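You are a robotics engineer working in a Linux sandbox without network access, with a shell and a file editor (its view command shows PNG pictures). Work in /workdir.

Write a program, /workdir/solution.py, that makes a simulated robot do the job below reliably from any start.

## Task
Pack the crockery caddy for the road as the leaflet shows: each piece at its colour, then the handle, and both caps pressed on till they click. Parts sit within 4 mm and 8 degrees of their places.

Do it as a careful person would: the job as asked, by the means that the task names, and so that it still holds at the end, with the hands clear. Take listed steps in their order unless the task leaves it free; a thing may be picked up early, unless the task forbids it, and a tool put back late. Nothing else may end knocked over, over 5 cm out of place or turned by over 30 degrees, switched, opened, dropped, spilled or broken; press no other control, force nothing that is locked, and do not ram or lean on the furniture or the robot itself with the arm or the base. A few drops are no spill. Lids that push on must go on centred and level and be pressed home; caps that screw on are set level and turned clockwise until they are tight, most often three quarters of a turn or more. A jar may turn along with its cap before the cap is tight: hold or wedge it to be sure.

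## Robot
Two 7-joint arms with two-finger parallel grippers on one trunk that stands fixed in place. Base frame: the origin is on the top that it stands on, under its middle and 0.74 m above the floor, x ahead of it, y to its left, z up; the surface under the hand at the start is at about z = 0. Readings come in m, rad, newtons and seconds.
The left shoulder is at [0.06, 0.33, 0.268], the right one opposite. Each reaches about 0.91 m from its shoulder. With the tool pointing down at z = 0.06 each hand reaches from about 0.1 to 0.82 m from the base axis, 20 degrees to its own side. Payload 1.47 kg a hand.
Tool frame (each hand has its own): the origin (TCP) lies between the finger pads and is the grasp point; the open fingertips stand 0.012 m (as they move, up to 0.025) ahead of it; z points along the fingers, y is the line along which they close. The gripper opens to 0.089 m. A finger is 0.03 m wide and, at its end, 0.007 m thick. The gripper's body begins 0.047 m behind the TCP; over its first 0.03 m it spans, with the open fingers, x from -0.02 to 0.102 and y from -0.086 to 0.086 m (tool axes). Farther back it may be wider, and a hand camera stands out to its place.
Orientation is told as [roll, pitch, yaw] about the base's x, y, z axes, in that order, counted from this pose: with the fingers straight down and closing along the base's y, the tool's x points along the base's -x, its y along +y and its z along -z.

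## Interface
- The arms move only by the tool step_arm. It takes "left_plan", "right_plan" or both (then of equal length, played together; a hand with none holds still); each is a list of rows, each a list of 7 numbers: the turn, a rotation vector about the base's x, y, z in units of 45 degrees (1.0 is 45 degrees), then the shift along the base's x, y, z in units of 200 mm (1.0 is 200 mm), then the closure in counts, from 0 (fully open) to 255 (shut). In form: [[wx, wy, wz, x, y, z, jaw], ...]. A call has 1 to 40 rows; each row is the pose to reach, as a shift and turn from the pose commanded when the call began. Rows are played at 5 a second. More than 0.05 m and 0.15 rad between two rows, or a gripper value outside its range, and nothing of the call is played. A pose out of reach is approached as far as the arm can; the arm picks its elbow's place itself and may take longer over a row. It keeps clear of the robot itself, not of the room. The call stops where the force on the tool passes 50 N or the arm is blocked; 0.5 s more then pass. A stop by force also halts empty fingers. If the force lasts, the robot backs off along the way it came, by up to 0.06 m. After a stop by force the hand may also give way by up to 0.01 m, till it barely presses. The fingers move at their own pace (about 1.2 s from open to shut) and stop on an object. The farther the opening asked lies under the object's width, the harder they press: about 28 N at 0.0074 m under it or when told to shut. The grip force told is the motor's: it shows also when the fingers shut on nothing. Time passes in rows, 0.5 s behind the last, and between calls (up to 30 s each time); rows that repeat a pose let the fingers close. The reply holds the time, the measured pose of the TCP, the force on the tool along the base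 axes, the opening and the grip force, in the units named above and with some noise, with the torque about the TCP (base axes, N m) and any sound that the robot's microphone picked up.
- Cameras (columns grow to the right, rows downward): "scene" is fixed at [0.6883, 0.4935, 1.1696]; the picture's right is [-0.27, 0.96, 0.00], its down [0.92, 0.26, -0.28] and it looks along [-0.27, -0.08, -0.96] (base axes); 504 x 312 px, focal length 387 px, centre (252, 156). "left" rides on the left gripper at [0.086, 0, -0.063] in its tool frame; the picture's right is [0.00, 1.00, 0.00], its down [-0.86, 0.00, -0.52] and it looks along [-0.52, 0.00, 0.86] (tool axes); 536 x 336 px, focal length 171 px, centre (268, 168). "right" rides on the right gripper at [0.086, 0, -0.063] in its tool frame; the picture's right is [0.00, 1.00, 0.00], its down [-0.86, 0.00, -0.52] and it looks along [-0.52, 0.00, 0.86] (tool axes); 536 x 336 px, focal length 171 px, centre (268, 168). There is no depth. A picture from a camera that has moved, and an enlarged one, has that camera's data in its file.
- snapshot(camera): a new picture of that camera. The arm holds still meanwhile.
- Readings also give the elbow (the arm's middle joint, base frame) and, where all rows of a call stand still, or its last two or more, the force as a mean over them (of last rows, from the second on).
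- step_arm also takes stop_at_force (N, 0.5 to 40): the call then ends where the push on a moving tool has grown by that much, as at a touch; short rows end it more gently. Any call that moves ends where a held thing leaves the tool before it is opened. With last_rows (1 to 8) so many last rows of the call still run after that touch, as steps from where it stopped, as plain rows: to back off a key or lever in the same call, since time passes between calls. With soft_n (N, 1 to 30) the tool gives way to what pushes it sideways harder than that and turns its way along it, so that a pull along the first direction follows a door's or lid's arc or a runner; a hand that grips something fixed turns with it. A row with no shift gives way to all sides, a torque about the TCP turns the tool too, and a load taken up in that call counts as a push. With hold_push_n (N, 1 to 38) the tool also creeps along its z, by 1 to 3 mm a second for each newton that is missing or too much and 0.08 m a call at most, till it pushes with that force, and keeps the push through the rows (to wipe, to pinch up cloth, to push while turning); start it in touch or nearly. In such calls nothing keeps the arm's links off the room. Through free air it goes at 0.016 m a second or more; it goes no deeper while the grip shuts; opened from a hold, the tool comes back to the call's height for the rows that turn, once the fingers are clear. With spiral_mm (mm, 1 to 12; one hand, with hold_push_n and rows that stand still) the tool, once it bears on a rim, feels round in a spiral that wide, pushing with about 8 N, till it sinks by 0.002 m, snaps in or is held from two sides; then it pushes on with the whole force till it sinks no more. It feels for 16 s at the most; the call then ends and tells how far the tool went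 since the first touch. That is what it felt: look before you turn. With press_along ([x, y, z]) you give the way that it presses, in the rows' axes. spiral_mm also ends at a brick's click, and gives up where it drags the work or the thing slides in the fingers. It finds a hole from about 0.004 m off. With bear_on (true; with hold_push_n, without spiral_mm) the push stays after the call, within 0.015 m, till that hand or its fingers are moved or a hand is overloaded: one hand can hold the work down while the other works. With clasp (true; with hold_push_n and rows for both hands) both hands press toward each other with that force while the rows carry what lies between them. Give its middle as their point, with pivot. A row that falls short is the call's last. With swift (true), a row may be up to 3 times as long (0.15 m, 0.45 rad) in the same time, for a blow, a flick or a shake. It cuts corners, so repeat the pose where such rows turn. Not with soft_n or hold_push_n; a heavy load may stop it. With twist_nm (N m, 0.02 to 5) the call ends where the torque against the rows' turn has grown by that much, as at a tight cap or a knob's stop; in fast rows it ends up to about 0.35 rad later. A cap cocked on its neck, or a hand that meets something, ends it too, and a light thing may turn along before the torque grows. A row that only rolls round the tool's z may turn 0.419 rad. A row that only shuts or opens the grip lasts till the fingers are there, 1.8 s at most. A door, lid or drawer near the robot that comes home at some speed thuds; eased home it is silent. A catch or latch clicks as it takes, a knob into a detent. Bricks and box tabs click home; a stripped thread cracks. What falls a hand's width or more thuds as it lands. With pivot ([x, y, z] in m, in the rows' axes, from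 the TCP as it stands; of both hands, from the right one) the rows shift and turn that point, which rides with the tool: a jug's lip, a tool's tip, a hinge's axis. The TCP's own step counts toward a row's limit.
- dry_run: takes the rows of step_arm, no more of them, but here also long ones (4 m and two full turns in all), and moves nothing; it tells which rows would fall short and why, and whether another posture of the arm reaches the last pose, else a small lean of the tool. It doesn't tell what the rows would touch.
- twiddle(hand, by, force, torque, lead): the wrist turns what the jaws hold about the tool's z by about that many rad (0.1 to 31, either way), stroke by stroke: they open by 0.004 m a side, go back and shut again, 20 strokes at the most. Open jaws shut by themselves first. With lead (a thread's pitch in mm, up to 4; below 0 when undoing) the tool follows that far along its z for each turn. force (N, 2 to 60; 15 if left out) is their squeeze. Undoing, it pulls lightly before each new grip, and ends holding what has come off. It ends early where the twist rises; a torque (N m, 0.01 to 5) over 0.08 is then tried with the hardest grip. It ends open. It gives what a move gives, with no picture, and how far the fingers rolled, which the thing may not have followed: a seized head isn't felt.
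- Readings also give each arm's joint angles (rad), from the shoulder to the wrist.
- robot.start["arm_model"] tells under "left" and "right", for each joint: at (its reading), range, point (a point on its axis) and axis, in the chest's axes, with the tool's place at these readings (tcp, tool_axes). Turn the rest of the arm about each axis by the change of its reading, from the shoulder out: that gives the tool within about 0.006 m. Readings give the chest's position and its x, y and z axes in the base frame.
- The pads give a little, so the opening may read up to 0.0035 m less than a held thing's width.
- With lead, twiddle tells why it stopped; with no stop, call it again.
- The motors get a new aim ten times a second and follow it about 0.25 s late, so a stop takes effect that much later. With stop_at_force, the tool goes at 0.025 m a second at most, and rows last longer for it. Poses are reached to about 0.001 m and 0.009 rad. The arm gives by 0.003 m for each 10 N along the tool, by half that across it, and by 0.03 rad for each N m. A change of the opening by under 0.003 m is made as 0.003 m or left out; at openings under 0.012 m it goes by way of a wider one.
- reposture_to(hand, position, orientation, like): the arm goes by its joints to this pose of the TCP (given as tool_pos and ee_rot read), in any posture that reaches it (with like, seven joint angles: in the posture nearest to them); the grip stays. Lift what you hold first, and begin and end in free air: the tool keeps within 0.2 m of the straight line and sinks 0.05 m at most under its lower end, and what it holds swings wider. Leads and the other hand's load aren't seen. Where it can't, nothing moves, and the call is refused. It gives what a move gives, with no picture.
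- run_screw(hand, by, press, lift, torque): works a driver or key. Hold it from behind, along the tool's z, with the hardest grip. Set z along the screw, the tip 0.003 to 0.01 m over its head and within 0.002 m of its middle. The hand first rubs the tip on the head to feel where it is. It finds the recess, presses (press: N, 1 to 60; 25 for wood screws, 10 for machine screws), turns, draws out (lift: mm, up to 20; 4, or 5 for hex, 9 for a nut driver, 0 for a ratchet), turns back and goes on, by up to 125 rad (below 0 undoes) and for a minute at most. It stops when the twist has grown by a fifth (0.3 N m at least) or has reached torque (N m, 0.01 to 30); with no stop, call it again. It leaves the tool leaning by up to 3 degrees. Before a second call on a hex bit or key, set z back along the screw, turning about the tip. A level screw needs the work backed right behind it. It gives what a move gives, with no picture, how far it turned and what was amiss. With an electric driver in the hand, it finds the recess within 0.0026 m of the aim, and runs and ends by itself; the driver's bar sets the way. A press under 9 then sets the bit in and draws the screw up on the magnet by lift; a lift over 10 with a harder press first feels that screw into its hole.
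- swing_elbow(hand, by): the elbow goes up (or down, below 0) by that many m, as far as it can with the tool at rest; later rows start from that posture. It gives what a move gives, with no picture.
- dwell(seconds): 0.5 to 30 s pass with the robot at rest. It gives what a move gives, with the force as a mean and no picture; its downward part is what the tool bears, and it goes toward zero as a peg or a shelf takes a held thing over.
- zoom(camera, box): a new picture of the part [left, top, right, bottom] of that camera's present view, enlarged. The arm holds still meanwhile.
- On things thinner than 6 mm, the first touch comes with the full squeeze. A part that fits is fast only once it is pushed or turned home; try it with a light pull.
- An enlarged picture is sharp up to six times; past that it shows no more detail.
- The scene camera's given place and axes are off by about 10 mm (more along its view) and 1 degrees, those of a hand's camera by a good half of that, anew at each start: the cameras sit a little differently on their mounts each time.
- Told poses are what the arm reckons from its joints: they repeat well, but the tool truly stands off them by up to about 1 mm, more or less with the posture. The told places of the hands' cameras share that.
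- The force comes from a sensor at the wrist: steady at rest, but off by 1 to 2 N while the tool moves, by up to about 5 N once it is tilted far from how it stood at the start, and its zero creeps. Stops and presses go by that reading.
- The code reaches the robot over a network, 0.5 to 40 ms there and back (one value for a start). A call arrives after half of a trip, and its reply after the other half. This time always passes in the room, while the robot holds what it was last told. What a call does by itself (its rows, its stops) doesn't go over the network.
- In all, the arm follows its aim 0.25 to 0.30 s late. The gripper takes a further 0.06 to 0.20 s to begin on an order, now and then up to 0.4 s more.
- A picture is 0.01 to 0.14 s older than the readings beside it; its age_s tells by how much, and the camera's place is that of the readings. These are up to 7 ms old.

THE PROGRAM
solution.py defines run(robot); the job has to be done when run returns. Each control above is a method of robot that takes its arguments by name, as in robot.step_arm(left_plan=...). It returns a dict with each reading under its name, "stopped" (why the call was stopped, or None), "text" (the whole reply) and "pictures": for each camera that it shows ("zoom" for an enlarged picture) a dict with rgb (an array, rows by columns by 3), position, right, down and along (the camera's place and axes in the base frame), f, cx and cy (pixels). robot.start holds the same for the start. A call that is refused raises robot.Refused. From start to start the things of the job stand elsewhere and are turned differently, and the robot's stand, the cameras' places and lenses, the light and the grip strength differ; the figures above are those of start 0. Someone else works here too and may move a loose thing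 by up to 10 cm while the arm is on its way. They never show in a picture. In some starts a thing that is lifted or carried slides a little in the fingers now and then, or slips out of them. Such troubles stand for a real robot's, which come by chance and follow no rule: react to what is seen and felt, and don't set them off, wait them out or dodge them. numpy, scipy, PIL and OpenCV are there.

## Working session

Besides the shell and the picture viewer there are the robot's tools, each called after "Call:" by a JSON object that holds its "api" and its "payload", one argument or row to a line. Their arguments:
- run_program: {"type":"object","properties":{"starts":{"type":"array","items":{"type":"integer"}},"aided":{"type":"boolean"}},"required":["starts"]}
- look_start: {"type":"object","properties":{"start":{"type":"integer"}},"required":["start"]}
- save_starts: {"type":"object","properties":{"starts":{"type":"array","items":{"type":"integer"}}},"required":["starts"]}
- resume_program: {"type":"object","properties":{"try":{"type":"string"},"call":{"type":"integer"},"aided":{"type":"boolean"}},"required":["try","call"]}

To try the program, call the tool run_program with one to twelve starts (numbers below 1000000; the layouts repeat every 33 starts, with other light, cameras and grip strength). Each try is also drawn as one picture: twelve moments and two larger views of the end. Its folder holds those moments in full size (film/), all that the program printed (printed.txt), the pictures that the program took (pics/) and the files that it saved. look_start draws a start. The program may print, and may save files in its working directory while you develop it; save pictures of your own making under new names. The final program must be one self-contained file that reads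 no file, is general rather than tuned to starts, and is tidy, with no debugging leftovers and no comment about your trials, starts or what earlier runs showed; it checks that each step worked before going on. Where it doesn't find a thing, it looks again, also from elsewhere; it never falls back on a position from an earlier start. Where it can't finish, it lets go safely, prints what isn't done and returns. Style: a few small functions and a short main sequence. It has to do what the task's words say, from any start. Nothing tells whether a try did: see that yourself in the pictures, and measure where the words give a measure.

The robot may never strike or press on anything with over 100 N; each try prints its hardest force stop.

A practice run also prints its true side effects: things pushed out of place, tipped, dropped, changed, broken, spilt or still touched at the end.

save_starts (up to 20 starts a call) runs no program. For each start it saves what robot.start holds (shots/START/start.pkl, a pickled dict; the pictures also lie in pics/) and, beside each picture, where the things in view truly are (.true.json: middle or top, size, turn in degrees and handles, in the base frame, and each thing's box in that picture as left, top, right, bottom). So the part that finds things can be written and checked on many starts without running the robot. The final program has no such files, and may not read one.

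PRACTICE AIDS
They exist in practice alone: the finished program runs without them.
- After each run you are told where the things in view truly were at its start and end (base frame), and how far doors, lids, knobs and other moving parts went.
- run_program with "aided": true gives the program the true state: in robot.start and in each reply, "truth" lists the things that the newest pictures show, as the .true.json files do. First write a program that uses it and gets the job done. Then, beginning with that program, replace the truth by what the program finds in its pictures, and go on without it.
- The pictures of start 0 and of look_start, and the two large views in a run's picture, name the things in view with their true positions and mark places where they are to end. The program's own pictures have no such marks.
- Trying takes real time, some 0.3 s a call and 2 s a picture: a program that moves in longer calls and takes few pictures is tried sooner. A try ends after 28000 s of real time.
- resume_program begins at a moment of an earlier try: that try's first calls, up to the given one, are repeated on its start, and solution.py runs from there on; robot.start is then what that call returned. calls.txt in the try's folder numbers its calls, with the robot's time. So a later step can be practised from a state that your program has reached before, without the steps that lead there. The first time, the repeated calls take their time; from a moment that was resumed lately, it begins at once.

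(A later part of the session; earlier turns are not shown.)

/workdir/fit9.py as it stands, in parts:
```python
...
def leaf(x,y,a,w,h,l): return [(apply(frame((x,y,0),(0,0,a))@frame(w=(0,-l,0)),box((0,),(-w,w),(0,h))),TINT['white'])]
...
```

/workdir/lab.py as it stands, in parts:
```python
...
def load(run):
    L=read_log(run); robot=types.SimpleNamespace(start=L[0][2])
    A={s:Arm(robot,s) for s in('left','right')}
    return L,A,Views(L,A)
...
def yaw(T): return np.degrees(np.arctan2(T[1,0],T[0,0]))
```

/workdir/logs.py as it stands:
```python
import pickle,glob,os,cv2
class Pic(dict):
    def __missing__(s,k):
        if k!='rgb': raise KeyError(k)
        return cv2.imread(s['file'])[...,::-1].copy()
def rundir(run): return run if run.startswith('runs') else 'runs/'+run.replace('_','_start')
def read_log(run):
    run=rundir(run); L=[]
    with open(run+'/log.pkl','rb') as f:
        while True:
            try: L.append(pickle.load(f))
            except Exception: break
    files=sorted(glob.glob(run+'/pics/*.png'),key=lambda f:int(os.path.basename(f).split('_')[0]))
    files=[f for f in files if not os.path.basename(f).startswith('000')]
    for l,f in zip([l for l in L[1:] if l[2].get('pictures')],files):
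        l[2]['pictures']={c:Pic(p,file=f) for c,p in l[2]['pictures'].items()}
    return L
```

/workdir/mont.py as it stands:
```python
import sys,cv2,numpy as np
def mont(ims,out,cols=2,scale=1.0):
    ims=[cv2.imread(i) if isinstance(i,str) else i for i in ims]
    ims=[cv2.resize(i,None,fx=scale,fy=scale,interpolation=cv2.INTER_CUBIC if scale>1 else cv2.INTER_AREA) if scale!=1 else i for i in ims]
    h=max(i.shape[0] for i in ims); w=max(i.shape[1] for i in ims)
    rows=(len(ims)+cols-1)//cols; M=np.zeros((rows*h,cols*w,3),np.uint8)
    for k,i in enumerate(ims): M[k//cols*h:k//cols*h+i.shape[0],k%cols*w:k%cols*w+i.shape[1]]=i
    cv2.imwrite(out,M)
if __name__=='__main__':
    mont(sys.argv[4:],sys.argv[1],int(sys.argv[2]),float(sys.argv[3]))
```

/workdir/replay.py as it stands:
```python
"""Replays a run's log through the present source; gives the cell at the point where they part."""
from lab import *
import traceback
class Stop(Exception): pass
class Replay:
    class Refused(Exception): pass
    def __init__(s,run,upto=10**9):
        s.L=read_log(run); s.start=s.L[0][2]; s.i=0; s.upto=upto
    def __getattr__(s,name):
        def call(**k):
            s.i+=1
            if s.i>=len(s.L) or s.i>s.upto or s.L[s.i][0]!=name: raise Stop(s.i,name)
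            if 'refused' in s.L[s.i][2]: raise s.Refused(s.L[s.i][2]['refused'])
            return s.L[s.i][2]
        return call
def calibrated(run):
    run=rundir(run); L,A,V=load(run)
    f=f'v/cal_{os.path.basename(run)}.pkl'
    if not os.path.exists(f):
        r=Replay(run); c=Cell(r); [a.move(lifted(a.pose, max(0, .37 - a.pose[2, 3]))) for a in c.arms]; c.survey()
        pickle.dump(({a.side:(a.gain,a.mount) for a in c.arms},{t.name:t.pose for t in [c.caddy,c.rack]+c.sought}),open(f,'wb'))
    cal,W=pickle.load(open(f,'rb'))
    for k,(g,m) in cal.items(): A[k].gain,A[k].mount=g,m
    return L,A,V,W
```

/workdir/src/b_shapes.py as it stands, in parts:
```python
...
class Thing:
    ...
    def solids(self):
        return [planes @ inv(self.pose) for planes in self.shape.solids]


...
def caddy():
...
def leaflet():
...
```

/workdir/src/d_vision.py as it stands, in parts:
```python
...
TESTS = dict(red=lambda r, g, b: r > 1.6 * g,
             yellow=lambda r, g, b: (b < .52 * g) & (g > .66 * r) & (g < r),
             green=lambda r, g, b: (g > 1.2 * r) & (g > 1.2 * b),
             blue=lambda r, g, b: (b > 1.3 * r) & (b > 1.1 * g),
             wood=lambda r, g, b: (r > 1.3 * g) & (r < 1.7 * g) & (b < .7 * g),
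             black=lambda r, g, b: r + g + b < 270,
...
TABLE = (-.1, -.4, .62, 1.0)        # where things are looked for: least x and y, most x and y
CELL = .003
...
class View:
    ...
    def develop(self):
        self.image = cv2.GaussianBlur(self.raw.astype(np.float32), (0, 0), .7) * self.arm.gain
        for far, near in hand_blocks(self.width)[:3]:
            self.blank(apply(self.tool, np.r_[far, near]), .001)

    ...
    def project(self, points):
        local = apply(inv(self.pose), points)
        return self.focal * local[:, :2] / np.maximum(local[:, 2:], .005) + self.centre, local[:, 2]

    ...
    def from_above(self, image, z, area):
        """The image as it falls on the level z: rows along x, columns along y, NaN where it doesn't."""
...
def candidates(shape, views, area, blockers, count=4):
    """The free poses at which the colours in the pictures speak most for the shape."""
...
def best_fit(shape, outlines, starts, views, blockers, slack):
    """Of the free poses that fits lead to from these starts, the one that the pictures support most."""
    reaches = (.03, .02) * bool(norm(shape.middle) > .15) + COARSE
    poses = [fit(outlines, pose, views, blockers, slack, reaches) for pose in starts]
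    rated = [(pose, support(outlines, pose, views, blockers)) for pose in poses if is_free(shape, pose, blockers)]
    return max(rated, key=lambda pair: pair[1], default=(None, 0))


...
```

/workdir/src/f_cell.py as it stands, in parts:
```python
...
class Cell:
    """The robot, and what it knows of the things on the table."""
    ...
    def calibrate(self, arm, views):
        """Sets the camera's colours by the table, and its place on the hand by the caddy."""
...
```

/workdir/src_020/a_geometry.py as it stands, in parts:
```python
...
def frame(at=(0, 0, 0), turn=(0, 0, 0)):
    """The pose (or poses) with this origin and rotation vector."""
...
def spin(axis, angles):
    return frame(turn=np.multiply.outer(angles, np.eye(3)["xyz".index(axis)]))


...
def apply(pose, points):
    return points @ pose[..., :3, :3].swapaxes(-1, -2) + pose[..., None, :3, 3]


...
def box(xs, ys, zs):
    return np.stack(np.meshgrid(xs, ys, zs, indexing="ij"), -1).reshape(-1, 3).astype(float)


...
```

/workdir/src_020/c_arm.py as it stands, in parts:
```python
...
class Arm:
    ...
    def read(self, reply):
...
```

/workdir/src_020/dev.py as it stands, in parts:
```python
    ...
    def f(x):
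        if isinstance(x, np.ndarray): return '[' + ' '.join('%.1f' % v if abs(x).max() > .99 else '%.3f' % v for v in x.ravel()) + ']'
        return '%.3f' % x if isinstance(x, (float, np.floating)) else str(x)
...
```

```bash
cd /workdir; export OMP_NUM_THREADS=1; cat > t21.py <<'E'
"""First-survey views of a run, calibrated (cached)."""
from replay import *
import lab, replay
def first_views(run):
    run=rundir(run); L,A,V=load(run); f=f'v/mount_{os.path.basename(run)}.pkl'
    ids=[i for i,l in enumerate(L) if l[0] in('snapshot','zoom')][:52]
    views=[V[i] for i in ids]
    if not os.path.exists(f):
        c=Cell(types.SimpleNamespace(start=L[0][2]))
        for s in('right','left'): pose=c.calibrate(A[s],[v for v in views if v.arm.side==s])
        pickle.dump(({s:(a.gain,a.mount) for s,a in A.items()},pose),open(f,'wb'))
    cal,pose=pickle.load(open(f,'rb'))
    for k,(g,m) in cal.items(): A[k].gain,A[k].mount=g,m
    for v in views: v.develop()
    return L,A,views,pose
if __name__=='__main__':
  for run in sys.argv[1:]:
    L,A,views,pose=first_views(run)
    bl=[a.foot for a in A.values()]+Thing('c',caddy(),pose=pose).solids(); sh=leaflet(); wide=[v for v in views if v.wide]
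    out=[]
    for p in candidates(sh,wide,TABLE,bl):
        q,s=best_fit(sh,sh.outlines,[p],wide,bl,sh.slack)
        if q is not None: out.append('%.2f@(%.3f %.3f %.0f)'%(s,q[0,3],q[1,3],yaw(q)))
    print(run[5:],*out,flush=True)
E
R=$(ls -d runs/01[3789]* runs/02*); (python t21.py $(echo "$R" | awk 'NR%2') > v/l1.txt 2>&1 &) ; python t21.py $(echo "$R" | awk 'NR%2==0') > v/l2.txt 2>&1; sleep 15; cat v/l1.txt v/l2.txt | sort
```

```text
013_start11 0.45@(0.127 0.707 -0) 0.45@(0.127 0.707 -0) 0.31@(0.124 0.668 -1) 0.35@(0.124 0.754 -0)
013_start14 0.50@(0.101 0.736 -4) 0.50@(0.101 0.736 -4) 0.56@(0.559 0.231 180) 0.43@(0.560 0.469 -180)
013_start15 0.39@(0.560 0.460 180) 0.31@(0.557 0.209 180) 0.35@(0.558 0.412 179) 0.34@(0.559 0.246 179)
013_start16 0.58@(0.110 0.645 9) 0.58@(0.110 0.645 9) 0.37@(0.099 0.712 9) 0.40@(0.108 0.656 8)
013_start17 0.68@(0.076 0.753 1) 0.42@(0.558 0.620 -180) 0.41@(0.557 0.655 -180) 0.68@(0.076 0.753 1)
013_start3 0.55@(0.083 0.750 2) 0.55@(0.083 0.750 2) 0.55@(0.083 0.750 2) 0.35@(0.083 0.717 2)
013_start4 0.63@(0.053 0.749 -3) 0.63@(0.053 0.749 -3) 0.14@(0.007 0.461 68) 0.37@(0.056 0.819 -3)
013_start9 0.55@(0.107 0.656 10) 0.55@(0.107 0.656 10) 0.32@(0.099 0.703 10) 0.42@(0.105 0.667 10)
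017_start1 0.58@(0.131 0.710 -1) 0.58@(0.131 0.710 -1) 0.40@(0.131 0.693 -1) 0.37@(0.131 0.741 -1)
017_start15 0.40@(0.560 0.460 180) 0.40@(0.557 0.199 -180) 0.37@(0.559 0.408 180) 0.41@(0.557 0.157 -180)
017_start16 0.60@(0.110 0.645 9) 0.35@(0.102 0.696 8) 0.60@(0.110 0.645 9) 0.44@(0.096 0.735 9)
017_start18 0.59@(0.116 0.742 -4) 0.59@(0.116 0.742 -4) 0.33@(0.113 0.720 -6) 0.40@(0.118 0.787 -3)
017_start19 0.58@(0.099 0.647 8) 0.35@(0.092 0.693 8) 0.58@(0.099 0.647 8) 0.19@(0.108 0.468 0)
017_start2 0.58@(0.099 0.653 -1) 0.58@(0.099 0.653 -1) 0.38@(0.100 0.701 -2) 0.46@(0.099 0.664 -2)
017_start3 0.53@(0.083 0.750 2) 0.53@(0.083 0.750 2) 0.53@(0.083 0.750 2) 0.35@(0.083 0.723 2)
017_start6 0.60@(0.099 0.710 0) 0.60@(0.099 0.710 0) 0.45@(0.097 0.798 1) 0.42@(0.558 0.459 -180)
018_start10 0.67@(0.097 0.639 1) 0.67@(0.097 0.639 1) 0.30@(0.099 0.469 1) 0.40@(0.096 0.687 1)
018_start15 0.40@(0.559 0.453 180) 0.39@(0.558 0.201 -180) 0.57@(0.101 0.686 -4) 0.34@(0.558 0.153 -180)
018_start16 0.60@(0.110 0.645 9) 0.60@(0.110 0.645 9) 0.33@(0.103 0.691 9) 0.42@(0.108 0.656 8)
018_start19 0.45@(0.097 0.645 9) 0.34@(0.092 0.694 8) 0.42@(0.558 0.617 -180) 0.24@(0.109 0.469 0)
018_start5 0.59@(0.117 0.627 -2) 0.59@(0.117 0.627 -2) 0.27@(0.113 0.483 -1) 0.46@(0.558 0.653 -180)
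018_start6 0.63@(0.099 0.710 0) 0.63@(0.099 0.710 0) 0.44@(0.098 0.798 0) 0.63@(0.099 0.710 0)
018_start7 0.64@(0.069 0.630 1) 0.64@(0.069 0.630 1) 0.43@(0.560 0.623 -180) 0.49@(0.067 0.721 1)
018_start8 0.59@(0.101 0.652 0) 0.59@(0.101 0.652 0) 0.41@(0.101 0.707 0) 0.43@(0.560 0.560 180)
019_start33 0.54@(0.110 0.738 8) 0.32@(0.113 0.700 8) 0.54@(0.110 0.738 8) 0.39@(0.099 0.801 8)
019_start37 0.68@(0.056 0.748 -3) 0.43@(0.054 0.724 -3) 0.47@(0.510 0.186 180) 0.38@(0.052 0.693 -3)
019_start42 0.60@(0.107 0.657 10) 0.41@(0.558 0.545 -180) 0.43@(0.558 0.583 -180) 0.60@(0.107 0.657 10)
019_start44 0.54@(0.127 0.707 -1) 0.54@(0.127 0.707 -1) 0.37@(0.127 0.756 -1) 0.30@(0.125 0.657 -1)
019_start45 0.48@(0.110 0.666 -4) 0.49@(0.110 0.666 -4) 0.43@(0.560 0.619 -180) 0.47@(0.560 0.671 -180)
019_start46 0.53@(0.122 0.660 -3) 0.27@(0.115 0.711 -1) 0.13@(0.060 0.169 -10) 0.12@(0.023 0.170 -26)
019_start47 0.63@(0.101 0.735 -5) 0.14@(0.019 0.170 -26) 0.17@(-0.067 0.244 26) 0.40@(-0.139 0.153 -0)
019_start50 0.59@(0.077 0.752 1) 0.32@(0.077 0.697 0) 0.41@(0.075 0.804 1) 0.59@(0.077 0.752 1)
020_start16 0.61@(0.110 0.645 9) 0.35@(0.102 0.695 8) 0.61@(0.110 0.645 9) 0.61@(0.110 0.645 9)
020_start45 0.48@(0.108 0.666 -3) 0.34@(0.101 0.758 2) 0.48@(0.108 0.666 -3) 0.41@(0.560 0.621 -180)
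020_start46 0.53@(0.121 0.660 -3) 0.53@(0.121 0.660 -3) 0.12@(0.031 0.168 -17) 0.29@(0.114 0.686 1)
020_start50 0.61@(0.077 0.753 1) 0.30@(0.077 0.696 1) 0.61@(0.077 0.753 1) 0.61@(0.077 0.753 1)
021_start67 0.53@(0.558 0.214 -180) 0.37@(0.558 0.555 -180) 0.26@(0.447 0.262 1) 0.43@(0.558 0.533 -180)
021_start68 0.59@(0.099 0.653 -2) 0.40@(0.100 0.700 -2) 0.59@(0.099 0.652 -2) 0.46@(0.099 0.667 -2)
021_start69 0.57@(0.085 0.751 2) 0.39@(0.560 0.475 180) 0.58@(0.085 0.751 2) 0.40@(0.560 0.444 180)
021_start71 0.28@(0.445 0.263 0) 0.46@(0.558 0.449 180) 0.46@(0.558 0.601 -180) 0.44@(0.558 0.548 -180)
021_start73 0.43@(0.559 0.567 -180) 0.47@(0.559 0.622 180) 0.43@(0.559 0.591 180) 0.48@(0.559 0.635 -180)
021_start76 0.24@(0.449 0.267 -0) 0.40@(0.557 0.514 -180) 0.38@(0.557 0.627 -180) 0.38@(0.556 0.645 -180)
```

```bash
cd /workdir; export OMP_NUM_THREADS=1; cat > t22.py <<'E'
from t21 import *
import warnings; warnings.simplefilter('ignore')
ims=[]
for run in sys.argv[1:]:
    L,A,views,pose=first_views(run)
    M=np.nanmedian([v.from_above(v.image,0,(-.3,-.7,.75,1.2)) for v in views if v.wide],0)
    I=np.nan_to_num(M).clip(0,255).astype(np.uint8)[...,::-1].copy()
    for y in np.arange(-.6,1.2,.2): cv2.putText(I,'%.1f'%y,(int((y+.7)/.003),345),0,.4,(0,255,255)); cv2.line(I,(int((y+.7)/.003),330),(int((y+.7)/.003),350),(0,255,255))
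    for x in np.arange(-.2,.7,.2): cv2.putText(I,'%.1f'%x,(0,int((x+.3)/.003)),0,.4,(0,255,255)); cv2.line(I,(0,int((x+.3)/.003)),(20,int((x+.3)/.003)),(0,255,255))
    cv2.putText(I,run,(40,16),0,.55,(0,255,255)); ims.append(I)
mont(ims,'v/a.png',2,1)
E
python t22.py 021_73 021_71 013_15 019_46 019_37 018_10
```

```text
(no output)
```

View /workdir/v/a.png

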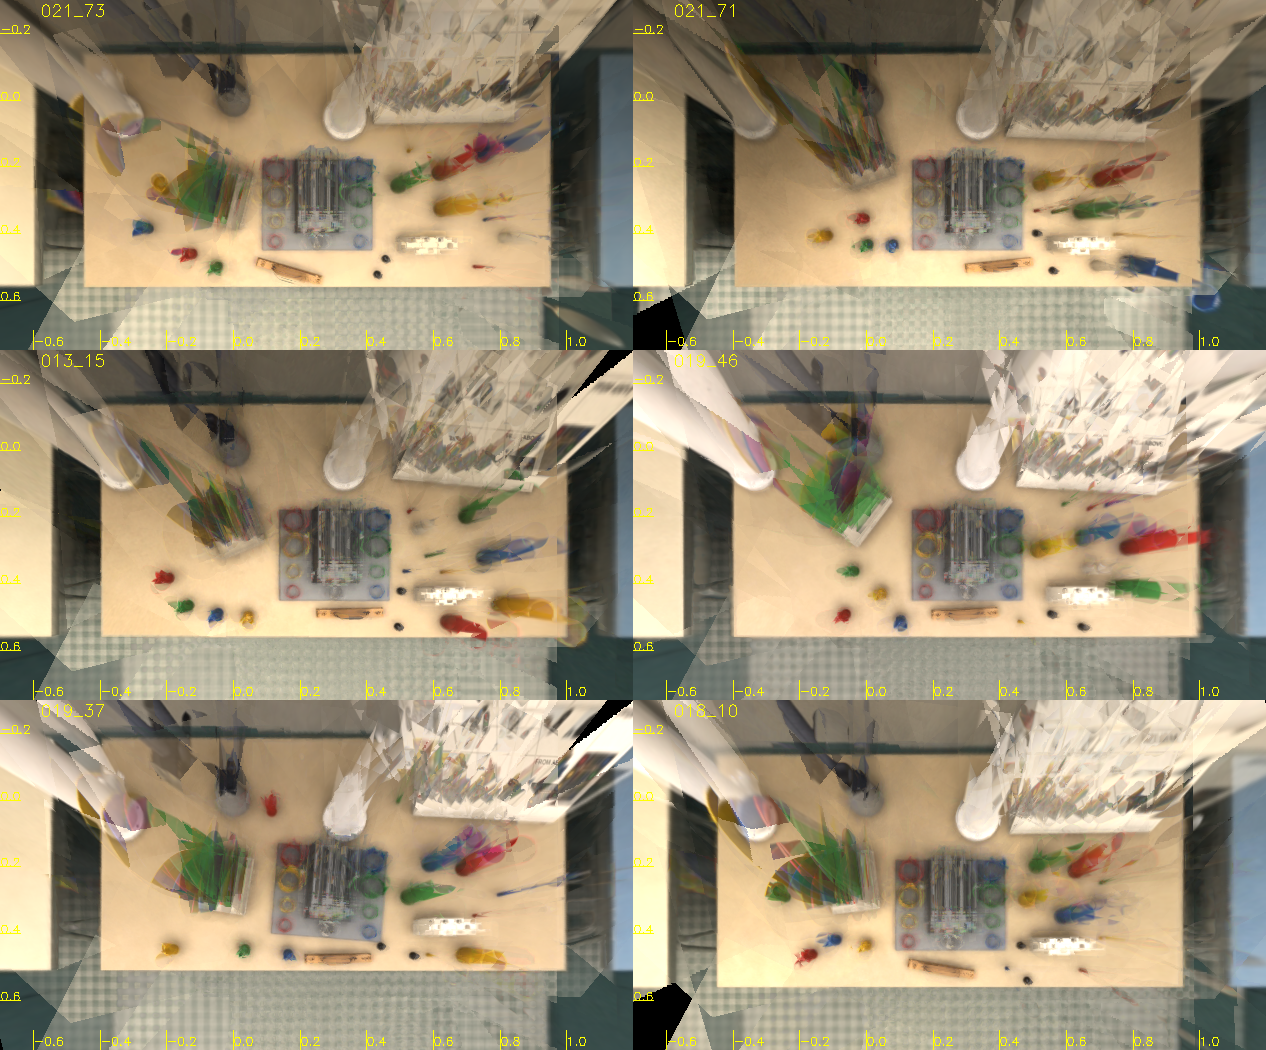

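```bash
cd /workdir; export OMP_NUM_THREADS=1; cat > t23.py <<'E'
from t21 import *
import warnings; warnings.simplefilter('ignore')
AREA=(-.1,-.55,.7,1.1)
def table_extent(views):
    seen=np.array([v.from_above((lambda r,g,b:(r>1.08*g)&(g>1.1*b))(*cv2.split(v.image))+0*v.image[...,0],0,AREA) for v in views if v.wide])
    share=np.nansum(seen,0)/(np.isfinite(seen).sum(0)+.1)
    px,py=share[:,100:-100].mean(1),share[80:190].mean(0)
    return px,py
for run in sys.argv[1:]:
    L,A,views,pose=first_views(run)
    px,py=table_extent(views); xs=AREA[0]+CELL*np.nonzero(px>.35)[0]; ys=AREA[1]+CELL*np.nonzero(py>.35)[0]
    i=np.nonzero(px>.35)[0][-1]; j=np.nonzero(py>.35)[0][[0,-1]]
    s='x %.3f (%.2f|%.2f) y %.3f (%.2f|%.2f) %.3f (%.2f|%.2f)'%(xs[-1],px[i-8:i-2].min(),px[i+3:].max(initial=0),ys[0],py[j[0]+3:j[0]+8].min(),py[:max(j[0]-3,0)].max(initial=0),ys[-1],py[j[1]-8:j[1]-2].min(),py[j[1]+3:].max(initial=0))
    bl=[a.foot for a in A.values()]+Thing('c',caddy(),pose=pose).solids(); sh=leaflet(); wide=[v for v in views if v.wide]
    TESTS['paper']=lambda r,g,b:(b>.76*r)&(g>70)
    out=[]
    for p in candidates(sh,wide,(-.1,ys[0],xs[-1]-.1,ys[-1]),bl):
        q,sc=best_fit(sh,sh.outlines,[p],wide,bl,sh.slack)
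        if q is not None: out.append('%.2f@(%.3f %.3f %.0f)'%(sc,q[0,3],q[1,3],yaw(q)))
    print(run[5:].replace('start',''),s,*out,flush=True)
E
R=$(ls -d runs/01[3789]* runs/02*); (python t23.py $(echo "$R" | awk 'NR%2') > v/l1.txt 2>&1 &) ; python t23.py $(echo "$R" | awk 'NR%2==0') > v/l2.txt 2>&1; sleep 10; cat v/l1.txt v/l2.txt | sort
```

```text
013_11 x 0.560 (0.96|0.01) y -0.550 (0.23|0.00) 1.016 (0.72|0.21) 0.45@(0.127 0.707 -0) 0.45@(0.127 0.707 -0) 0.38@(0.125 0.760 -1) 0.41@(0.123 0.797 2)
013_14 x 0.560 (0.97|0.03) y -0.550 (0.22|0.00) 1.010 (0.83|0.05) 0.50@(0.101 0.736 -4) 0.24@(0.450 0.258 -1) 0.21@(0.439 0.303 2) 0.22@(0.106 -0.260 -30)
013_15 x 0.560 (0.96|0.07) y -0.550 (0.39|0.00) 1.007 (0.88|0.10) 0.22@(0.446 0.298 2) 0.17@(0.181 0.784 39) 0.23@(0.204 0.770 33) 0.22@(0.221 0.752 31)
013_16 x 0.560 (0.85|0.02) y -0.550 (0.20|0.00) 1.016 (0.69|0.28) 0.58@(0.110 0.645 9) 0.58@(0.110 0.645 9) 0.35@(0.102 0.696 9) 0.45@(0.096 0.735 9)
013_17 x 0.560 (0.95|0.02) y -0.550 (0.19|0.00) 1.007 (0.94|0.26) 0.68@(0.076 0.753 1) 0.24@(0.449 0.258 -1) 0.36@(0.075 0.801 1) 0.68@(0.076 0.753 1)
013_3 x 0.560 (0.95|0.06) y -0.550 (0.24|0.00) 1.007 (0.81|0.18) 0.55@(0.083 0.750 2) 0.55@(0.083 0.751 2) 0.55@(0.083 0.750 2) 0.25@(0.450 0.255 3)
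013_4 x 0.509 (0.94|0.04) y -0.550 (0.28|0.00) 1.007 (0.93|0.24) 0.63@(0.053 0.749 -3) 0.63@(0.053 0.749 -3) 0.18@(0.402 0.269 0) 0.27@(0.401 0.324 0)
013_9 x 0.560 (0.94|0.03) y -0.550 (0.33|0.00) 1.007 (0.92|0.14) 0.55@(0.107 0.656 10) 0.31@(0.099 0.703 10) 0.55@(0.107 0.656 10) 0.42@(0.105 0.667 10)
017_1 x 0.560 (0.97|0.06) y -0.550 (0.23|0.00) 1.010 (0.80|0.13) 0.58@(0.131 0.710 -1) 0.58@(0.131 0.710 -1) 0.40@(0.131 0.693 -1) 0.43@(0.131 0.756 -1)
017_15 x 0.560 (0.96|0.07) y -0.550 (0.30|0.00) 1.007 (0.88|0.12) 0.28@(0.452 0.296 0) 0.17@(0.204 0.762 31) 0.23@(0.437 0.229 -9) 0.16@(0.222 0.748 30)
017_16 x 0.560 (0.85|0.02) y -0.550 (0.22|0.00) 1.016 (0.68|0.31) 0.60@(0.110 0.645 9) 0.60@(0.110 0.645 9) 0.35@(0.102 0.696 8) 0.42@(0.108 0.656 8)
017_18 x 0.560 (0.97|0.01) y -0.550 (0.16|0.00) 1.004 (0.87|0.23) 0.31@(0.450 0.252 -1) 0.59@(0.116 0.742 -4) 0.38@(0.117 0.762 -4) 0.31@(0.110 0.722 -6)
017_19 x 0.560 (0.94|0.01) y -0.550 (0.01|0.00) 1.007 (0.86|0.17) 0.58@(0.099 0.647 8) 0.40@(0.086 0.735 8) 0.35@(0.092 0.693 8) 0.18@(0.112 0.472 2)
017_2 x 0.560 (0.85|0.00) y -0.550 (0.30|0.00) 1.007 (0.81|0.16) 0.58@(0.099 0.653 -1) 0.34@(0.099 0.675 -2) 0.36@(0.100 0.721 -2) 0.58@(0.099 0.653 -1)
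017_3 x 0.560 (0.95|0.06) y -0.550 (0.14|0.00) 1.007 (0.81|0.21) 0.53@(0.083 0.750 2) 0.53@(0.083 0.750 2) 0.53@(0.083 0.750 2) 0.28@(0.450 0.255 1)
017_6 x 0.557 (0.96|0.02) y -0.550 (0.11|0.00) 1.001 (0.85|0.05) 0.60@(0.099 0.710 0) 0.60@(0.099 0.710 0) 0.27@(0.447 0.254 -1) 0.34@(0.097 0.778 1)
018_10 x 0.560 (0.96|0.02) y -0.454 (0.93|0.09) 0.956 (0.97|0.14) 0.67@(0.097 0.639 1) 0.67@(0.097 0.639 1) 0.40@(0.096 0.688 1) 0.49@(0.097 0.647 1)
018_15 x 0.560 (0.96|0.07) y -0.550 (0.34|0.00) 1.007 (0.88|0.09) 0.22@(0.445 0.298 3) 0.18@(0.202 0.766 32) 0.22@(0.449 0.261 1) 0.19@(0.223 0.748 31)
018_16 x 0.560 (0.85|0.03) y -0.550 (0.19|0.00) 1.016 (0.66|0.30) 0.60@(0.110 0.645 9) 0.60@(0.110 0.645 9) 0.33@(0.103 0.691 9) 0.43@(0.096 0.734 9)
018_19 x 0.560 (0.95|0.00) y -0.550 (0.00|0.00) 1.004 (0.91|0.19) 0.45@(0.097 0.645 9) 0.32@(0.087 0.716 9) 0.24@(0.109 0.469 0) 0.39@(0.096 0.669 8)
018_5 x 0.560 (0.97|0.00) y -0.550 (0.22|0.00) 1.010 (0.94|0.24) 0.59@(0.117 0.627 -2) 0.38@(0.118 0.674 -2) 0.60@(0.117 0.627 -2) 0.32@(0.112 0.485 -2)
018_6 x 0.557 (0.96|0.02) y -0.550 (0.09|0.00) 1.001 (0.84|0.04) 0.63@(0.099 0.710 0) 0.44@(0.098 0.798 0) 0.26@(0.447 0.255 -1) 0.63@(0.099 0.710 0)
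018_7 x 0.560 (0.97|0.01) y -0.454 (0.94|0.11) 0.956 (0.89|0.16) 0.64@(0.069 0.630 1) 0.27@(0.451 0.194 -0) 0.64@(0.069 0.630 1) 0.24@(0.451 0.232 1)
018_8 x 0.560 (0.98|0.01) y -0.550 (0.16|0.00) 1.010 (0.78|0.16) 0.59@(0.101 0.652 0) 0.59@(0.101 0.652 0) 0.39@(0.100 0.699 0) 0.59@(0.101 0.652 0)
019_33 x 0.560 (0.68|0.03) y -0.550 (0.25|0.00) 1.010 (0.74|0.27) 0.18@(0.065 0.163 -12) 0.54@(0.110 0.738 8) 0.14@(0.049 0.052 -2) 0.54@(0.107 0.750 8)
019_37 x 0.509 (0.93|0.04) y -0.550 (0.06|0.00) 1.001 (0.91|0.10) 0.40@(0.059 0.817 -3) 0.68@(0.056 0.748 -3) 0.35@(0.053 0.771 2) 0.68@(0.056 0.748 -3)
019_42 x 0.560 (0.95|0.03) y -0.550 (0.17|0.00) 1.007 (0.84|0.23) 0.60@(0.107 0.657 10) 0.23@(0.448 0.256 -1) 0.26@(0.450 0.302 0) 0.60@(0.107 0.657 10)
019_44 x 0.560 (0.96|0.02) y -0.550 (0.18|0.00) 1.010 (0.86|0.16) 0.54@(0.127 0.707 -1) 0.54@(0.127 0.707 -1) 0.35@(0.127 0.774 -1) 0.36@(0.126 0.728 -1)
019_45 x 0.560 (0.95|0.02) y -0.550 (0.22|0.00) 1.010 (0.89|0.24) 0.15@(0.050 0.165 -11) 0.52@(0.108 0.666 -3) 0.16@(0.042 0.160 -14) 0.16@(0.086 0.198 -11)
019_46 x 0.560 (0.93|0.02) y -0.550 (0.19|0.00) 1.004 (0.83|0.18) 0.53@(0.122 0.660 -3) 0.27@(0.115 0.711 -1) 0.26@(0.450 0.262 -1) 0.53@(0.122 0.660 -3)
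019_47 x 0.560 (0.97|0.02) y -0.550 (0.10|0.00) 1.001 (0.81|0.05) 0.63@(0.101 0.735 -5) 0.13@(0.052 0.166 -10) 0.38@(0.097 0.749 -3) 0.09@(0.061 0.230 -9)
019_50 x 0.560 (0.95|0.02) y -0.550 (0.35|0.00) 1.097 (0.29|0.00) 0.60@(0.077 0.752 1) 0.25@(0.453 0.246 0) 0.30@(0.076 0.710 0) 0.08@(0.025 -0.021 -23)
020_16 x 0.560 (0.85|0.02) y -0.550 (0.20|0.00) 1.016 (0.67|0.31) 0.61@(0.110 0.645 9) 0.35@(0.102 0.695 8) 0.62@(0.110 0.645 9) 0.45@(0.108 0.656 8)
020_45 x 0.560 (0.94|0.02) y -0.550 (0.21|0.00) 1.010 (0.88|0.26) 0.16@(0.048 0.167 -11) 0.48@(0.108 0.666 -3) 0.14@(0.080 0.197 -12) 0.16@(0.048 0.157 -17)
020_46 x 0.560 (0.93|0.02) y -0.550 (0.19|0.00) 1.004 (0.87|0.17) 0.53@(0.121 0.660 -3) 0.25@(0.450 0.294 -0) 0.28@(0.116 0.713 -0) 0.28@(0.451 0.265 -0)
020_50 x 0.560 (0.95|0.02) y -0.550 (0.32|0.00) 1.097 (0.30|0.00) 0.61@(0.077 0.753 1) 0.25@(0.451 0.247 1) 0.25@(0.059 0.175 -3) 0.31@(0.077 0.714 1)
021_67 x 0.560 (0.98|0.08) y -0.550 (0.34|0.00) 1.004 (0.84|0.12) 0.26@(0.447 0.262 1) 0.31@(0.450 0.297 1) 0.21@(0.168 0.783 -127) 0.19@(0.207 0.758 -130)
021_68 x 0.560 (0.85|0.00) y -0.550 (0.26|0.00) 1.004 (0.82|0.15) 0.59@(0.099 0.653 -2) 0.59@(0.099 0.653 -2) 0.40@(0.100 0.717 -2) 0.27@(0.450 0.240 -0)
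021_69 x 0.560 (0.95|0.07) y -0.550 (0.27|0.00) 1.010 (0.80|0.29) 0.32@(0.451 0.247 0) 0.57@(0.085 0.751 2) 0.22@(0.452 0.318 1) 0.58@(0.085 0.751 2)
021_71 x 0.560 (0.97|0.00) y -0.550 (0.23|0.00) 1.013 (0.84|0.25) 0.31@(0.448 0.262 -1) 0.29@(0.447 0.294 1) 0.29@(0.448 0.202 1) 0.31@(0.450 0.319 0)
021_73 x 0.560 (0.90|0.00) y -0.454 (0.93|0.25) 0.956 (0.92|0.18) 0.21@(0.456 0.258 -0) 0.22@(0.450 0.203 1) 0.20@(0.438 0.298 0) 0.16@(0.338 0.890 -71)
021_76 x 0.560 (0.96|0.02) y -0.457 (0.92|0.17) 0.950 (0.97|0.19) 0.28@(0.447 0.265 1) 0.30@(0.448 0.204 -0) 0.28@(0.446 0.298 -0) 0.33@(0.449 0.193 0)
```

```bash
cd /workdir; export OMP_NUM_THREADS=1; cat > t24.py <<'E'
from t21 import *
import warnings,re; warnings.simplefilter('ignore')
TRUE={}
for l in open('v/l1.txt').read().split('\n')+open('v/l2.txt').read().split('\n'):
    for sc,x,y,a in re.findall(r'(\S+)@\((\S+) (\S+) (\S+)\)',l):
        k=int(l.split()[0][4:])%33
        if float(sc)>.47 and float(sc)>TRUE.get(k,(0,))[0]: TRUE[k]=(float(sc),float(x),float(y),float(a))
TRUE[15]=(1,.101,.686,-4); pickle.dump(TRUE,open('v/leaf.pkl','wb'))
for run in sys.argv[1:]:
    L,A,views,pose=first_views(run); _,x,y,a=TRUE[int(run.split('start')[1])%33]; T=frame((x,y,0),(0,0,np.radians(a)))
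    P=apply(T@spin('y',-np.pi/6),box([0],np.linspace(-.2,.2,21),[.012,.16,.32])); out=[]
    for side in('right','left'):
        C=[]
        for v in views:
            if v.wide and v.arm.side==side:
                uv,d=v.project(P); ok=(d>.02)&(uv>0).all(1)&(uv<v.size-1).all(1); C.append(v.image[uv[ok,1].astype(int),uv[ok,0].astype(int)])
        C=np.vstack(C); C=C[np.isfinite(C[:,0])]
        out.append('%s n%d g %s b/r %s gain %s'%(side[0],len(C),np.percentile(C[:,1],[25,50,75]).round(),np.percentile(C[:,2]/C[:,0],[25,50,75]).round(2),A[side].gain.round(2)))
    print(run[5:].replace('start',''),*out)
E
python t24.py runs/021* runs/018_start1* runs/019_start4[56] runs/013_start14
```

```text
021_67 r n48 g [120. 129. 145.] b/r [0.68 0.69 0.7 ] gain [1.46 1.35 1.17] l n126 g [137. 157. 170.] b/r [0.73 0.74 0.75] gain [1.38 1.27 1.12]
021_68 r n70 g [151. 168. 186.] b/r [0.78 0.79 0.8 ] gain [1.29 1.28 1.31] l n122 g [174. 184. 218.] b/r [0.8  0.81 0.81] gain [1.22 1.18 1.18]
021_69 r n52 g [153. 159. 168.] b/r [0.71 0.72 0.73] gain [1.34 1.22 1.09] l n109 g [167. 172. 185.] b/r [0.77 0.77 0.78] gain [1.16 1.09 0.99]
021_71 r n78 g [129. 141. 150.] b/r [0.7  0.72 0.73] gain [1.51 1.24 0.99] l n140 g [159. 164. 169.] b/r [0.74 0.75 0.76] gain [1.44 1.33 1.15]
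021_73 r n72 g [146. 160. 168.] b/r [0.69 0.7  0.7 ] gain [1.11 1.04 0.9 ] l n130 g [163. 169. 177.] b/r [0.76 0.77 0.77] gain [1.23 1.04 0.83]
021_76 r n71 g [171. 189. 203.] b/r [0.7  0.74 0.74] gain [1.46 1.43 1.24] l n148 g [159. 168. 183.] b/r [0.75 0.76 0.77] gain [1.39 1.22 1.08]
018_10 r n78 g [229. 240. 248.] b/r [0.78 0.79 0.79] gain [1.46 1.41 1.34] l n134 g [211. 219. 230.] b/r [0.83 0.84 0.84] gain [1.35 1.41 1.44]
018_15 r n46 g [149. 153. 162.] b/r [0.74 0.75 0.75] gain [1.44 1.33 1.13] l n132 g [178. 188. 205.] b/r [0.78 0.78 0.79] gain [1.36 1.23 1.05]
018_16 r n78 g [209. 220. 227.] b/r [0.79 0.79 0.8 ] gain [1.38 1.39 1.33] l n130 g [212. 220. 233.] b/r [0.81 0.81 0.82] gain [1.17 1.18 1.15]
018_19 r n82 g [174. 194. 204.] b/r [0.78 0.78 0.79] gain [1.36 1.37 1.3 ] l n119 g [173. 187. 198.] b/r [0.79 0.79 0.79] gain [1.24 1.18 1.1 ]
019_45 r n69 g [184. 199. 212.] b/r [0.79 0.8  0.8 ] gain [1.33 1.29 1.2 ] l n121 g [213. 226. 233.] b/r [0.81 0.82 0.82] gain [1.3  1.29 1.22]
019_46 r n69 g [208. 222. 235.] b/r [0.82 0.82 0.83] gain [1.55 1.48 1.39] l n130 g [214. 233. 255.] b/r [0.83 0.83 0.84] gain [1.3  1.28 1.22]
013_14 r n50 g [163. 187. 205.] b/r [0.75 0.8  0.81] gain [1.45 1.34 1.25] l n125 g [211. 228. 239.] b/r [0.81 0.82 0.82] gain [1.5  1.39 1.3 ]
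```

```bash
cd /workdir; export OMP_NUM_THREADS=1; cat > t24.py <<'E'
from t21 import *
import warnings,re; warnings.simplefilter('ignore')
TRUE=pickle.load(open('v/leaf.pkl','rb'))
def colours(views,side,P):
    C=[]
    for v in views:
        if v.wide and v.arm.side==side:
            uv,d=v.project(P); ok=(d>.02)&(uv>0).all(1)&(uv<v.size-1).all(1); C.append(v.image[uv[ok,1].astype(int),uv[ok,0].astype(int)])
    C=np.vstack(C); return C[np.isfinite(C[:,0])]
for run in sys.argv[1:]:
    L,A,views,pose=first_views(run); _,x,y,a=TRUE[int(run.split('start')[1])%33]; T=frame((x,y,0),(0,0,np.radians(a)))
    P=apply(T@spin('y',-np.pi/6),box([0],np.linspace(-.2,.2,21),[.012,.16,.32])); out=[]
    for side in('left',):
        C=colours(views,side,P); Tb=colours(views,side,box(np.arange(.1,.5,.012),np.arange(-.2,.8,.012),[0]))
        r,g,b=Tb.T; Tb=Tb[(r>g)&(g>b)&(b>.45*r)&(r<1.4*g)&(g>70)]
        F=colours(views,side,box(np.arange(.6,.7,.012),np.arange(0,.8,.012),[0]))
        K=colours(views,side,apply(pose,box(np.arange(.1,.17,.005),np.r_[-.09,-.085,.085,.09],[.008])))
        pa=np.median(C[:,2]/C[:,0]); tp=np.percentile(Tb[:,2]/Tb[:,0],[5,15,50,85])
        out.append('paper %.2f %.2f table %s ratio %s rg %s floor %.2f %.2f caddy %.2f %.2f'%(pa,np.median(C[:,1]/C[:,0]),tp.round(2),(pa/tp).round(2),np.percentile(Tb[:,1]/Tb[:,0],[15,85]).round(2),*np.median(F[:,2:0:-1]/F[:,:1],0),*np.median(K[:,2:0:-1]/K[:,:1],0)))
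    print(run[5:].replace('start',''),*out)
E
python t24.py runs/021* runs/018_start1* runs/019* runs/013_start14
```

```text
021_67 paper 0.74 0.90 table [0.6  0.61 0.66 0.88] ratio [1.24 1.21 1.13 0.84] rg [0.83 0.95] floor 0.85 0.97 caddy 0.88 0.95
021_68 paper 0.81 0.91 table [0.63 0.64 0.67 0.9 ] ratio [1.28 1.26 1.2  0.89] rg [0.84 0.95] floor 0.87 0.97 caddy 0.91 0.95
021_69 paper 0.77 0.90 table [0.62 0.63 0.66 0.9 ] ratio [1.26 1.23 1.17 0.86] rg [0.84 0.95] floor 0.86 0.97 caddy 0.90 0.95
021_71 paper 0.75 0.90 table [0.6  0.62 0.66 0.89] ratio [1.26 1.22 1.15 0.84] rg [0.84 0.96] floor 0.87 0.99 caddy 0.91 0.97
021_73 paper 0.77 0.91 table [0.62 0.63 0.66 0.89] ratio [1.24 1.21 1.16 0.86] rg [0.84 0.96] floor 0.87 0.99 caddy 0.91 0.96
021_76 paper 0.76 0.90 table [0.6  0.62 0.66 0.9 ] ratio [1.26 1.23 1.15 0.84] rg [0.83 0.96] floor 0.89 0.99 caddy 0.93 0.97
018_10 paper 0.84 0.93 table [0.63 0.64 0.68 0.92] ratio [1.33 1.3  1.23 0.91] rg [0.85 0.96] floor 0.89 1.00 caddy 0.94 0.97
018_15 paper 0.78 0.91 table [0.62 0.64 0.67 0.91] ratio [1.26 1.23 1.16 0.86] rg [0.84 0.96] floor 0.89 0.99 caddy 0.93 0.97
018_16 paper 0.81 0.92 table [0.63 0.64 0.68 0.91] ratio [1.3  1.27 1.2  0.89] rg [0.84 0.95] floor 0.88 0.98 caddy 0.92 0.95
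018_19 paper 0.79 0.91 table [0.61 0.63 0.67 0.9 ] ratio [1.29 1.26 1.19 0.88] rg [0.84 0.95] floor 0.88 0.98 caddy 0.92 0.96
019_33 paper 0.86 0.98 table [0.62 0.64 0.67 0.91] ratio [1.39 1.36 1.29 0.95] rg [0.84 0.95] floor 0.87 0.98 caddy 0.91 0.96
019_37 paper 0.83 0.92 table [0.63 0.65 0.68 0.93] ratio [1.32 1.28 1.22 0.89] rg [0.85 0.96] floor 0.90 0.99 caddy 0.95 0.97
019_42 paper 0.78 0.91 table [0.62 0.63 0.67 0.9 ] ratio [1.26 1.23 1.16 0.86] rg [0.84 0.95] floor 0.87 0.98 caddy 0.91 0.96
019_44 paper 0.83 0.92 table [0.63 0.65 0.68 0.92] ratio [1.31 1.28 1.21 0.89] rg [0.84 0.96] floor 0.90 0.99 caddy 0.95 0.97
019_45 paper 0.82 0.92 table [0.63 0.65 0.68 0.92] ratio [1.3  1.27 1.2  0.88] rg [0.84 0.96] floor 0.89 0.99 caddy 0.93 0.96
019_46 paper 0.83 0.93 table [0.63 0.65 0.69 0.93] ratio [1.32 1.28 1.22 0.89] rg [0.85 0.97] floor 0.90 1.00 caddy 0.95 0.97
019_47 paper 0.83 0.93 table [0.63 0.65 0.68 0.94] ratio [1.32 1.28 1.22 0.89] rg [0.85 0.97] floor 0.91 1.00 caddy 0.96 0.98
019_50 paper 0.80 0.92 table [0.62 0.64 0.67 0.91] ratio [1.3  1.26 1.19 0.88] rg [0.84 0.96] floor 0.88 0.99 caddy 0.92 0.96
013_14 paper 0.82 0.92 table [0.63 0.64 0.68 0.93] ratio [1.31 1.28 1.21 0.88] rg [0.84 0.97] floor 0.90 1.00 caddy 0.95 0.97
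```

```bash
cd /workdir; export OMP_NUM_THREADS=1; cat > t25.py <<'E'
from t21 import *
import lab,warnings; warnings.simplefilter('ignore')
TRUE=pickle.load(open('v/leaf.pkl','rb'))
def votes(shape, views, area):
    border = int(max(norm(points, axis=1).max() for points, _, _ in shape.marks) / CELL) + 2
    wider = np.add(area, np.array([-1, -1, 1, 1]) * border * CELL)
    masks, layers = {}, {}
    def layer(colour, z):
        if colour not in masks:
            masks[colour] = [TESTS[colour](*cv2.split(view.image)) + 0 * view.image[..., 0] for view in views]
        if (colour, z) not in layers:
            seen = np.array([view.from_above(mask, z, wider) for view, mask in zip(views, masks[colour])])
            layers[colour, z] = np.nansum(seen, 0) / (np.isfinite(seen).sum(0) + np.float32(.5))
        return layers[colour, z]
    out = []
    for attitude in shape.rests:
        vote = 0
        for points, colour, weight in shape.marks:
            for x, y, z in np.rint(apply(attitude, points) / CELL).astype(int):
                vote = vote + weight / len(points) * layer(colour, z * CELL)[border + x:x - border, border + y:y - border]
        out.append(vote)
    return np.array(out)
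TESTS['pale']=lambda r,g,b:(b>.68*r)&(g>100)
def printed(r,g,b):
    g=np.nan_to_num(g); return cv2.blur(np.float32(g<.85*cv2.morphologyEx(g,cv2.MORPH_CLOSE,np.ones((7,7)))),(15,15))>.03
TESTS['printed']=printed
lean = spin("y", -np.pi / 6)
def variant(k):
    sh=leaflet()
    if k==1: sh.marks=[(p,'pale',w) for p,_,w in sh.marks]
    if k>=2:
        sh.marks=[(p,'pale',w) for p,_,w in sh.marks]+[(apply(lean,box([0],np.linspace(-.18,.18,7),np.linspace(.04,.28,4))),'printed',1 if k==2 else 2),(box([.03],np.linspace(-.2,.2,9),[0]),'printed',-.5)]
    return sh
for run in sys.argv[1:]:
    L,A,views,pose=first_views(run); _,x,y,a=TRUE[int(run.split('start')[1])%33]; wide=[v for v in views if v.wide]; out=[]
    for k in range(4):
        area=(-.1,-.4,.5,1.); V=votes(variant(k),wide,area); X,Y=np.meshgrid(area[0]+CELL*np.arange(V.shape[1]),area[1]+CELL*np.arange(V.shape[2]),indexing='ij')
        da=abs((np.arange(36)*10-a+180)%360-180)[:,None,None]
        near=(abs(X-x)<.025)&(abs(Y-y)<.04)&(da<10); far=(abs(X-x)>.06)|(abs(Y-y)>.15)|(da>25)
        i=np.unravel_index(np.where(far,V,-9).argmax(),V.shape)
        out.append('%.2f/%.2f(%.2f,%.2f,%d)'%(V[near].max(),V[far].max(),X[i[1:]],Y[i[1:]],i[0]*10))
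    print(run[5:].replace('start',''),*out,flush=True)
E
(python t25.py runs/021* > v/l1.txt 2>&1 &) ; python t25.py runs/018_start1[059] runs/019_start{33,37,45} runs/013_start14 > v/l2.txt 2>&1; sleep 5; cat v/l1.txt v/l2.txt
```

```text
021_67 0.06/0.32(0.45,0.26,0) 0.55/0.29(0.22,0.64,330) 1.02/0.84(0.45,0.25,0) 1.70/1.56(0.44,0.29,0)
021_68 0.48/0.33(0.45,0.25,0) 0.48/0.32(0.11,0.81,0) 0.97/0.66(0.11,0.80,10) 1.62/1.29(0.19,0.63,50)
021_69 0.35/0.31(0.45,0.25,0) 0.49/0.29(0.22,0.65,330) 0.86/0.82(0.44,0.28,0) 1.49/1.43(0.44,0.28,0)
021_71 0.05/0.35(0.45,0.26,0) 0.51/0.38(0.11,0.47,0) 0.97/0.72(0.44,0.32,10) 1.67/1.42(0.44,0.32,10)
021_73 0.22/0.30(0.45,0.26,0) 0.48/0.32(0.13,0.70,30) 0.96/0.76(0.14,0.77,50) 1.65/1.44(0.14,0.77,50)
021_76 0.16/0.35(0.45,0.26,0) 0.50/0.36(0.10,0.48,0) 1.01/0.75(0.45,0.26,0) 1.73/1.43(0.45,0.26,0)
018_10 0.54/0.39(0.10,0.48,0) 0.49/0.39(0.07,0.17,350) 0.98/0.69(0.18,0.63,50) 1.63/1.37(0.45,0.44,0)
018_15 0.33/0.29(0.44,0.30,0) 0.42/0.29(0.21,0.76,30) 0.89/0.74(0.20,0.71,20) 1.55/1.34(0.14,0.60,330)
018_19 0.49/0.37(0.11,0.47,0) 0.47/0.34(0.11,0.47,0) 0.89/0.67(0.45,0.30,0) 1.52/1.30(0.45,0.30,0)
019_33 0.46/0.37(0.08,0.39,50) 0.38/0.44(0.08,0.17,350) 0.93/0.58(0.46,0.18,350) 1.50/1.20(0.21,0.41,160)
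019_37 0.43/0.25(0.02,-0.28,120) 0.33/0.23(0.09,-0.26,50) 0.66/0.63(0.25,0.67,20) 1.22/1.27(0.09,0.57,290)
019_45 0.42/0.31(0.11,0.47,0) 0.35/0.34(0.09,0.19,350) 0.78/0.71(0.18,0.61,330) 1.46/1.42(0.15,0.58,320)
013_14 0.41/0.31(0.45,0.26,0) 0.35/0.28(0.19,0.72,10) 0.74/0.65(0.19,0.72,10) 1.37/1.26(0.10,0.72,50)
```

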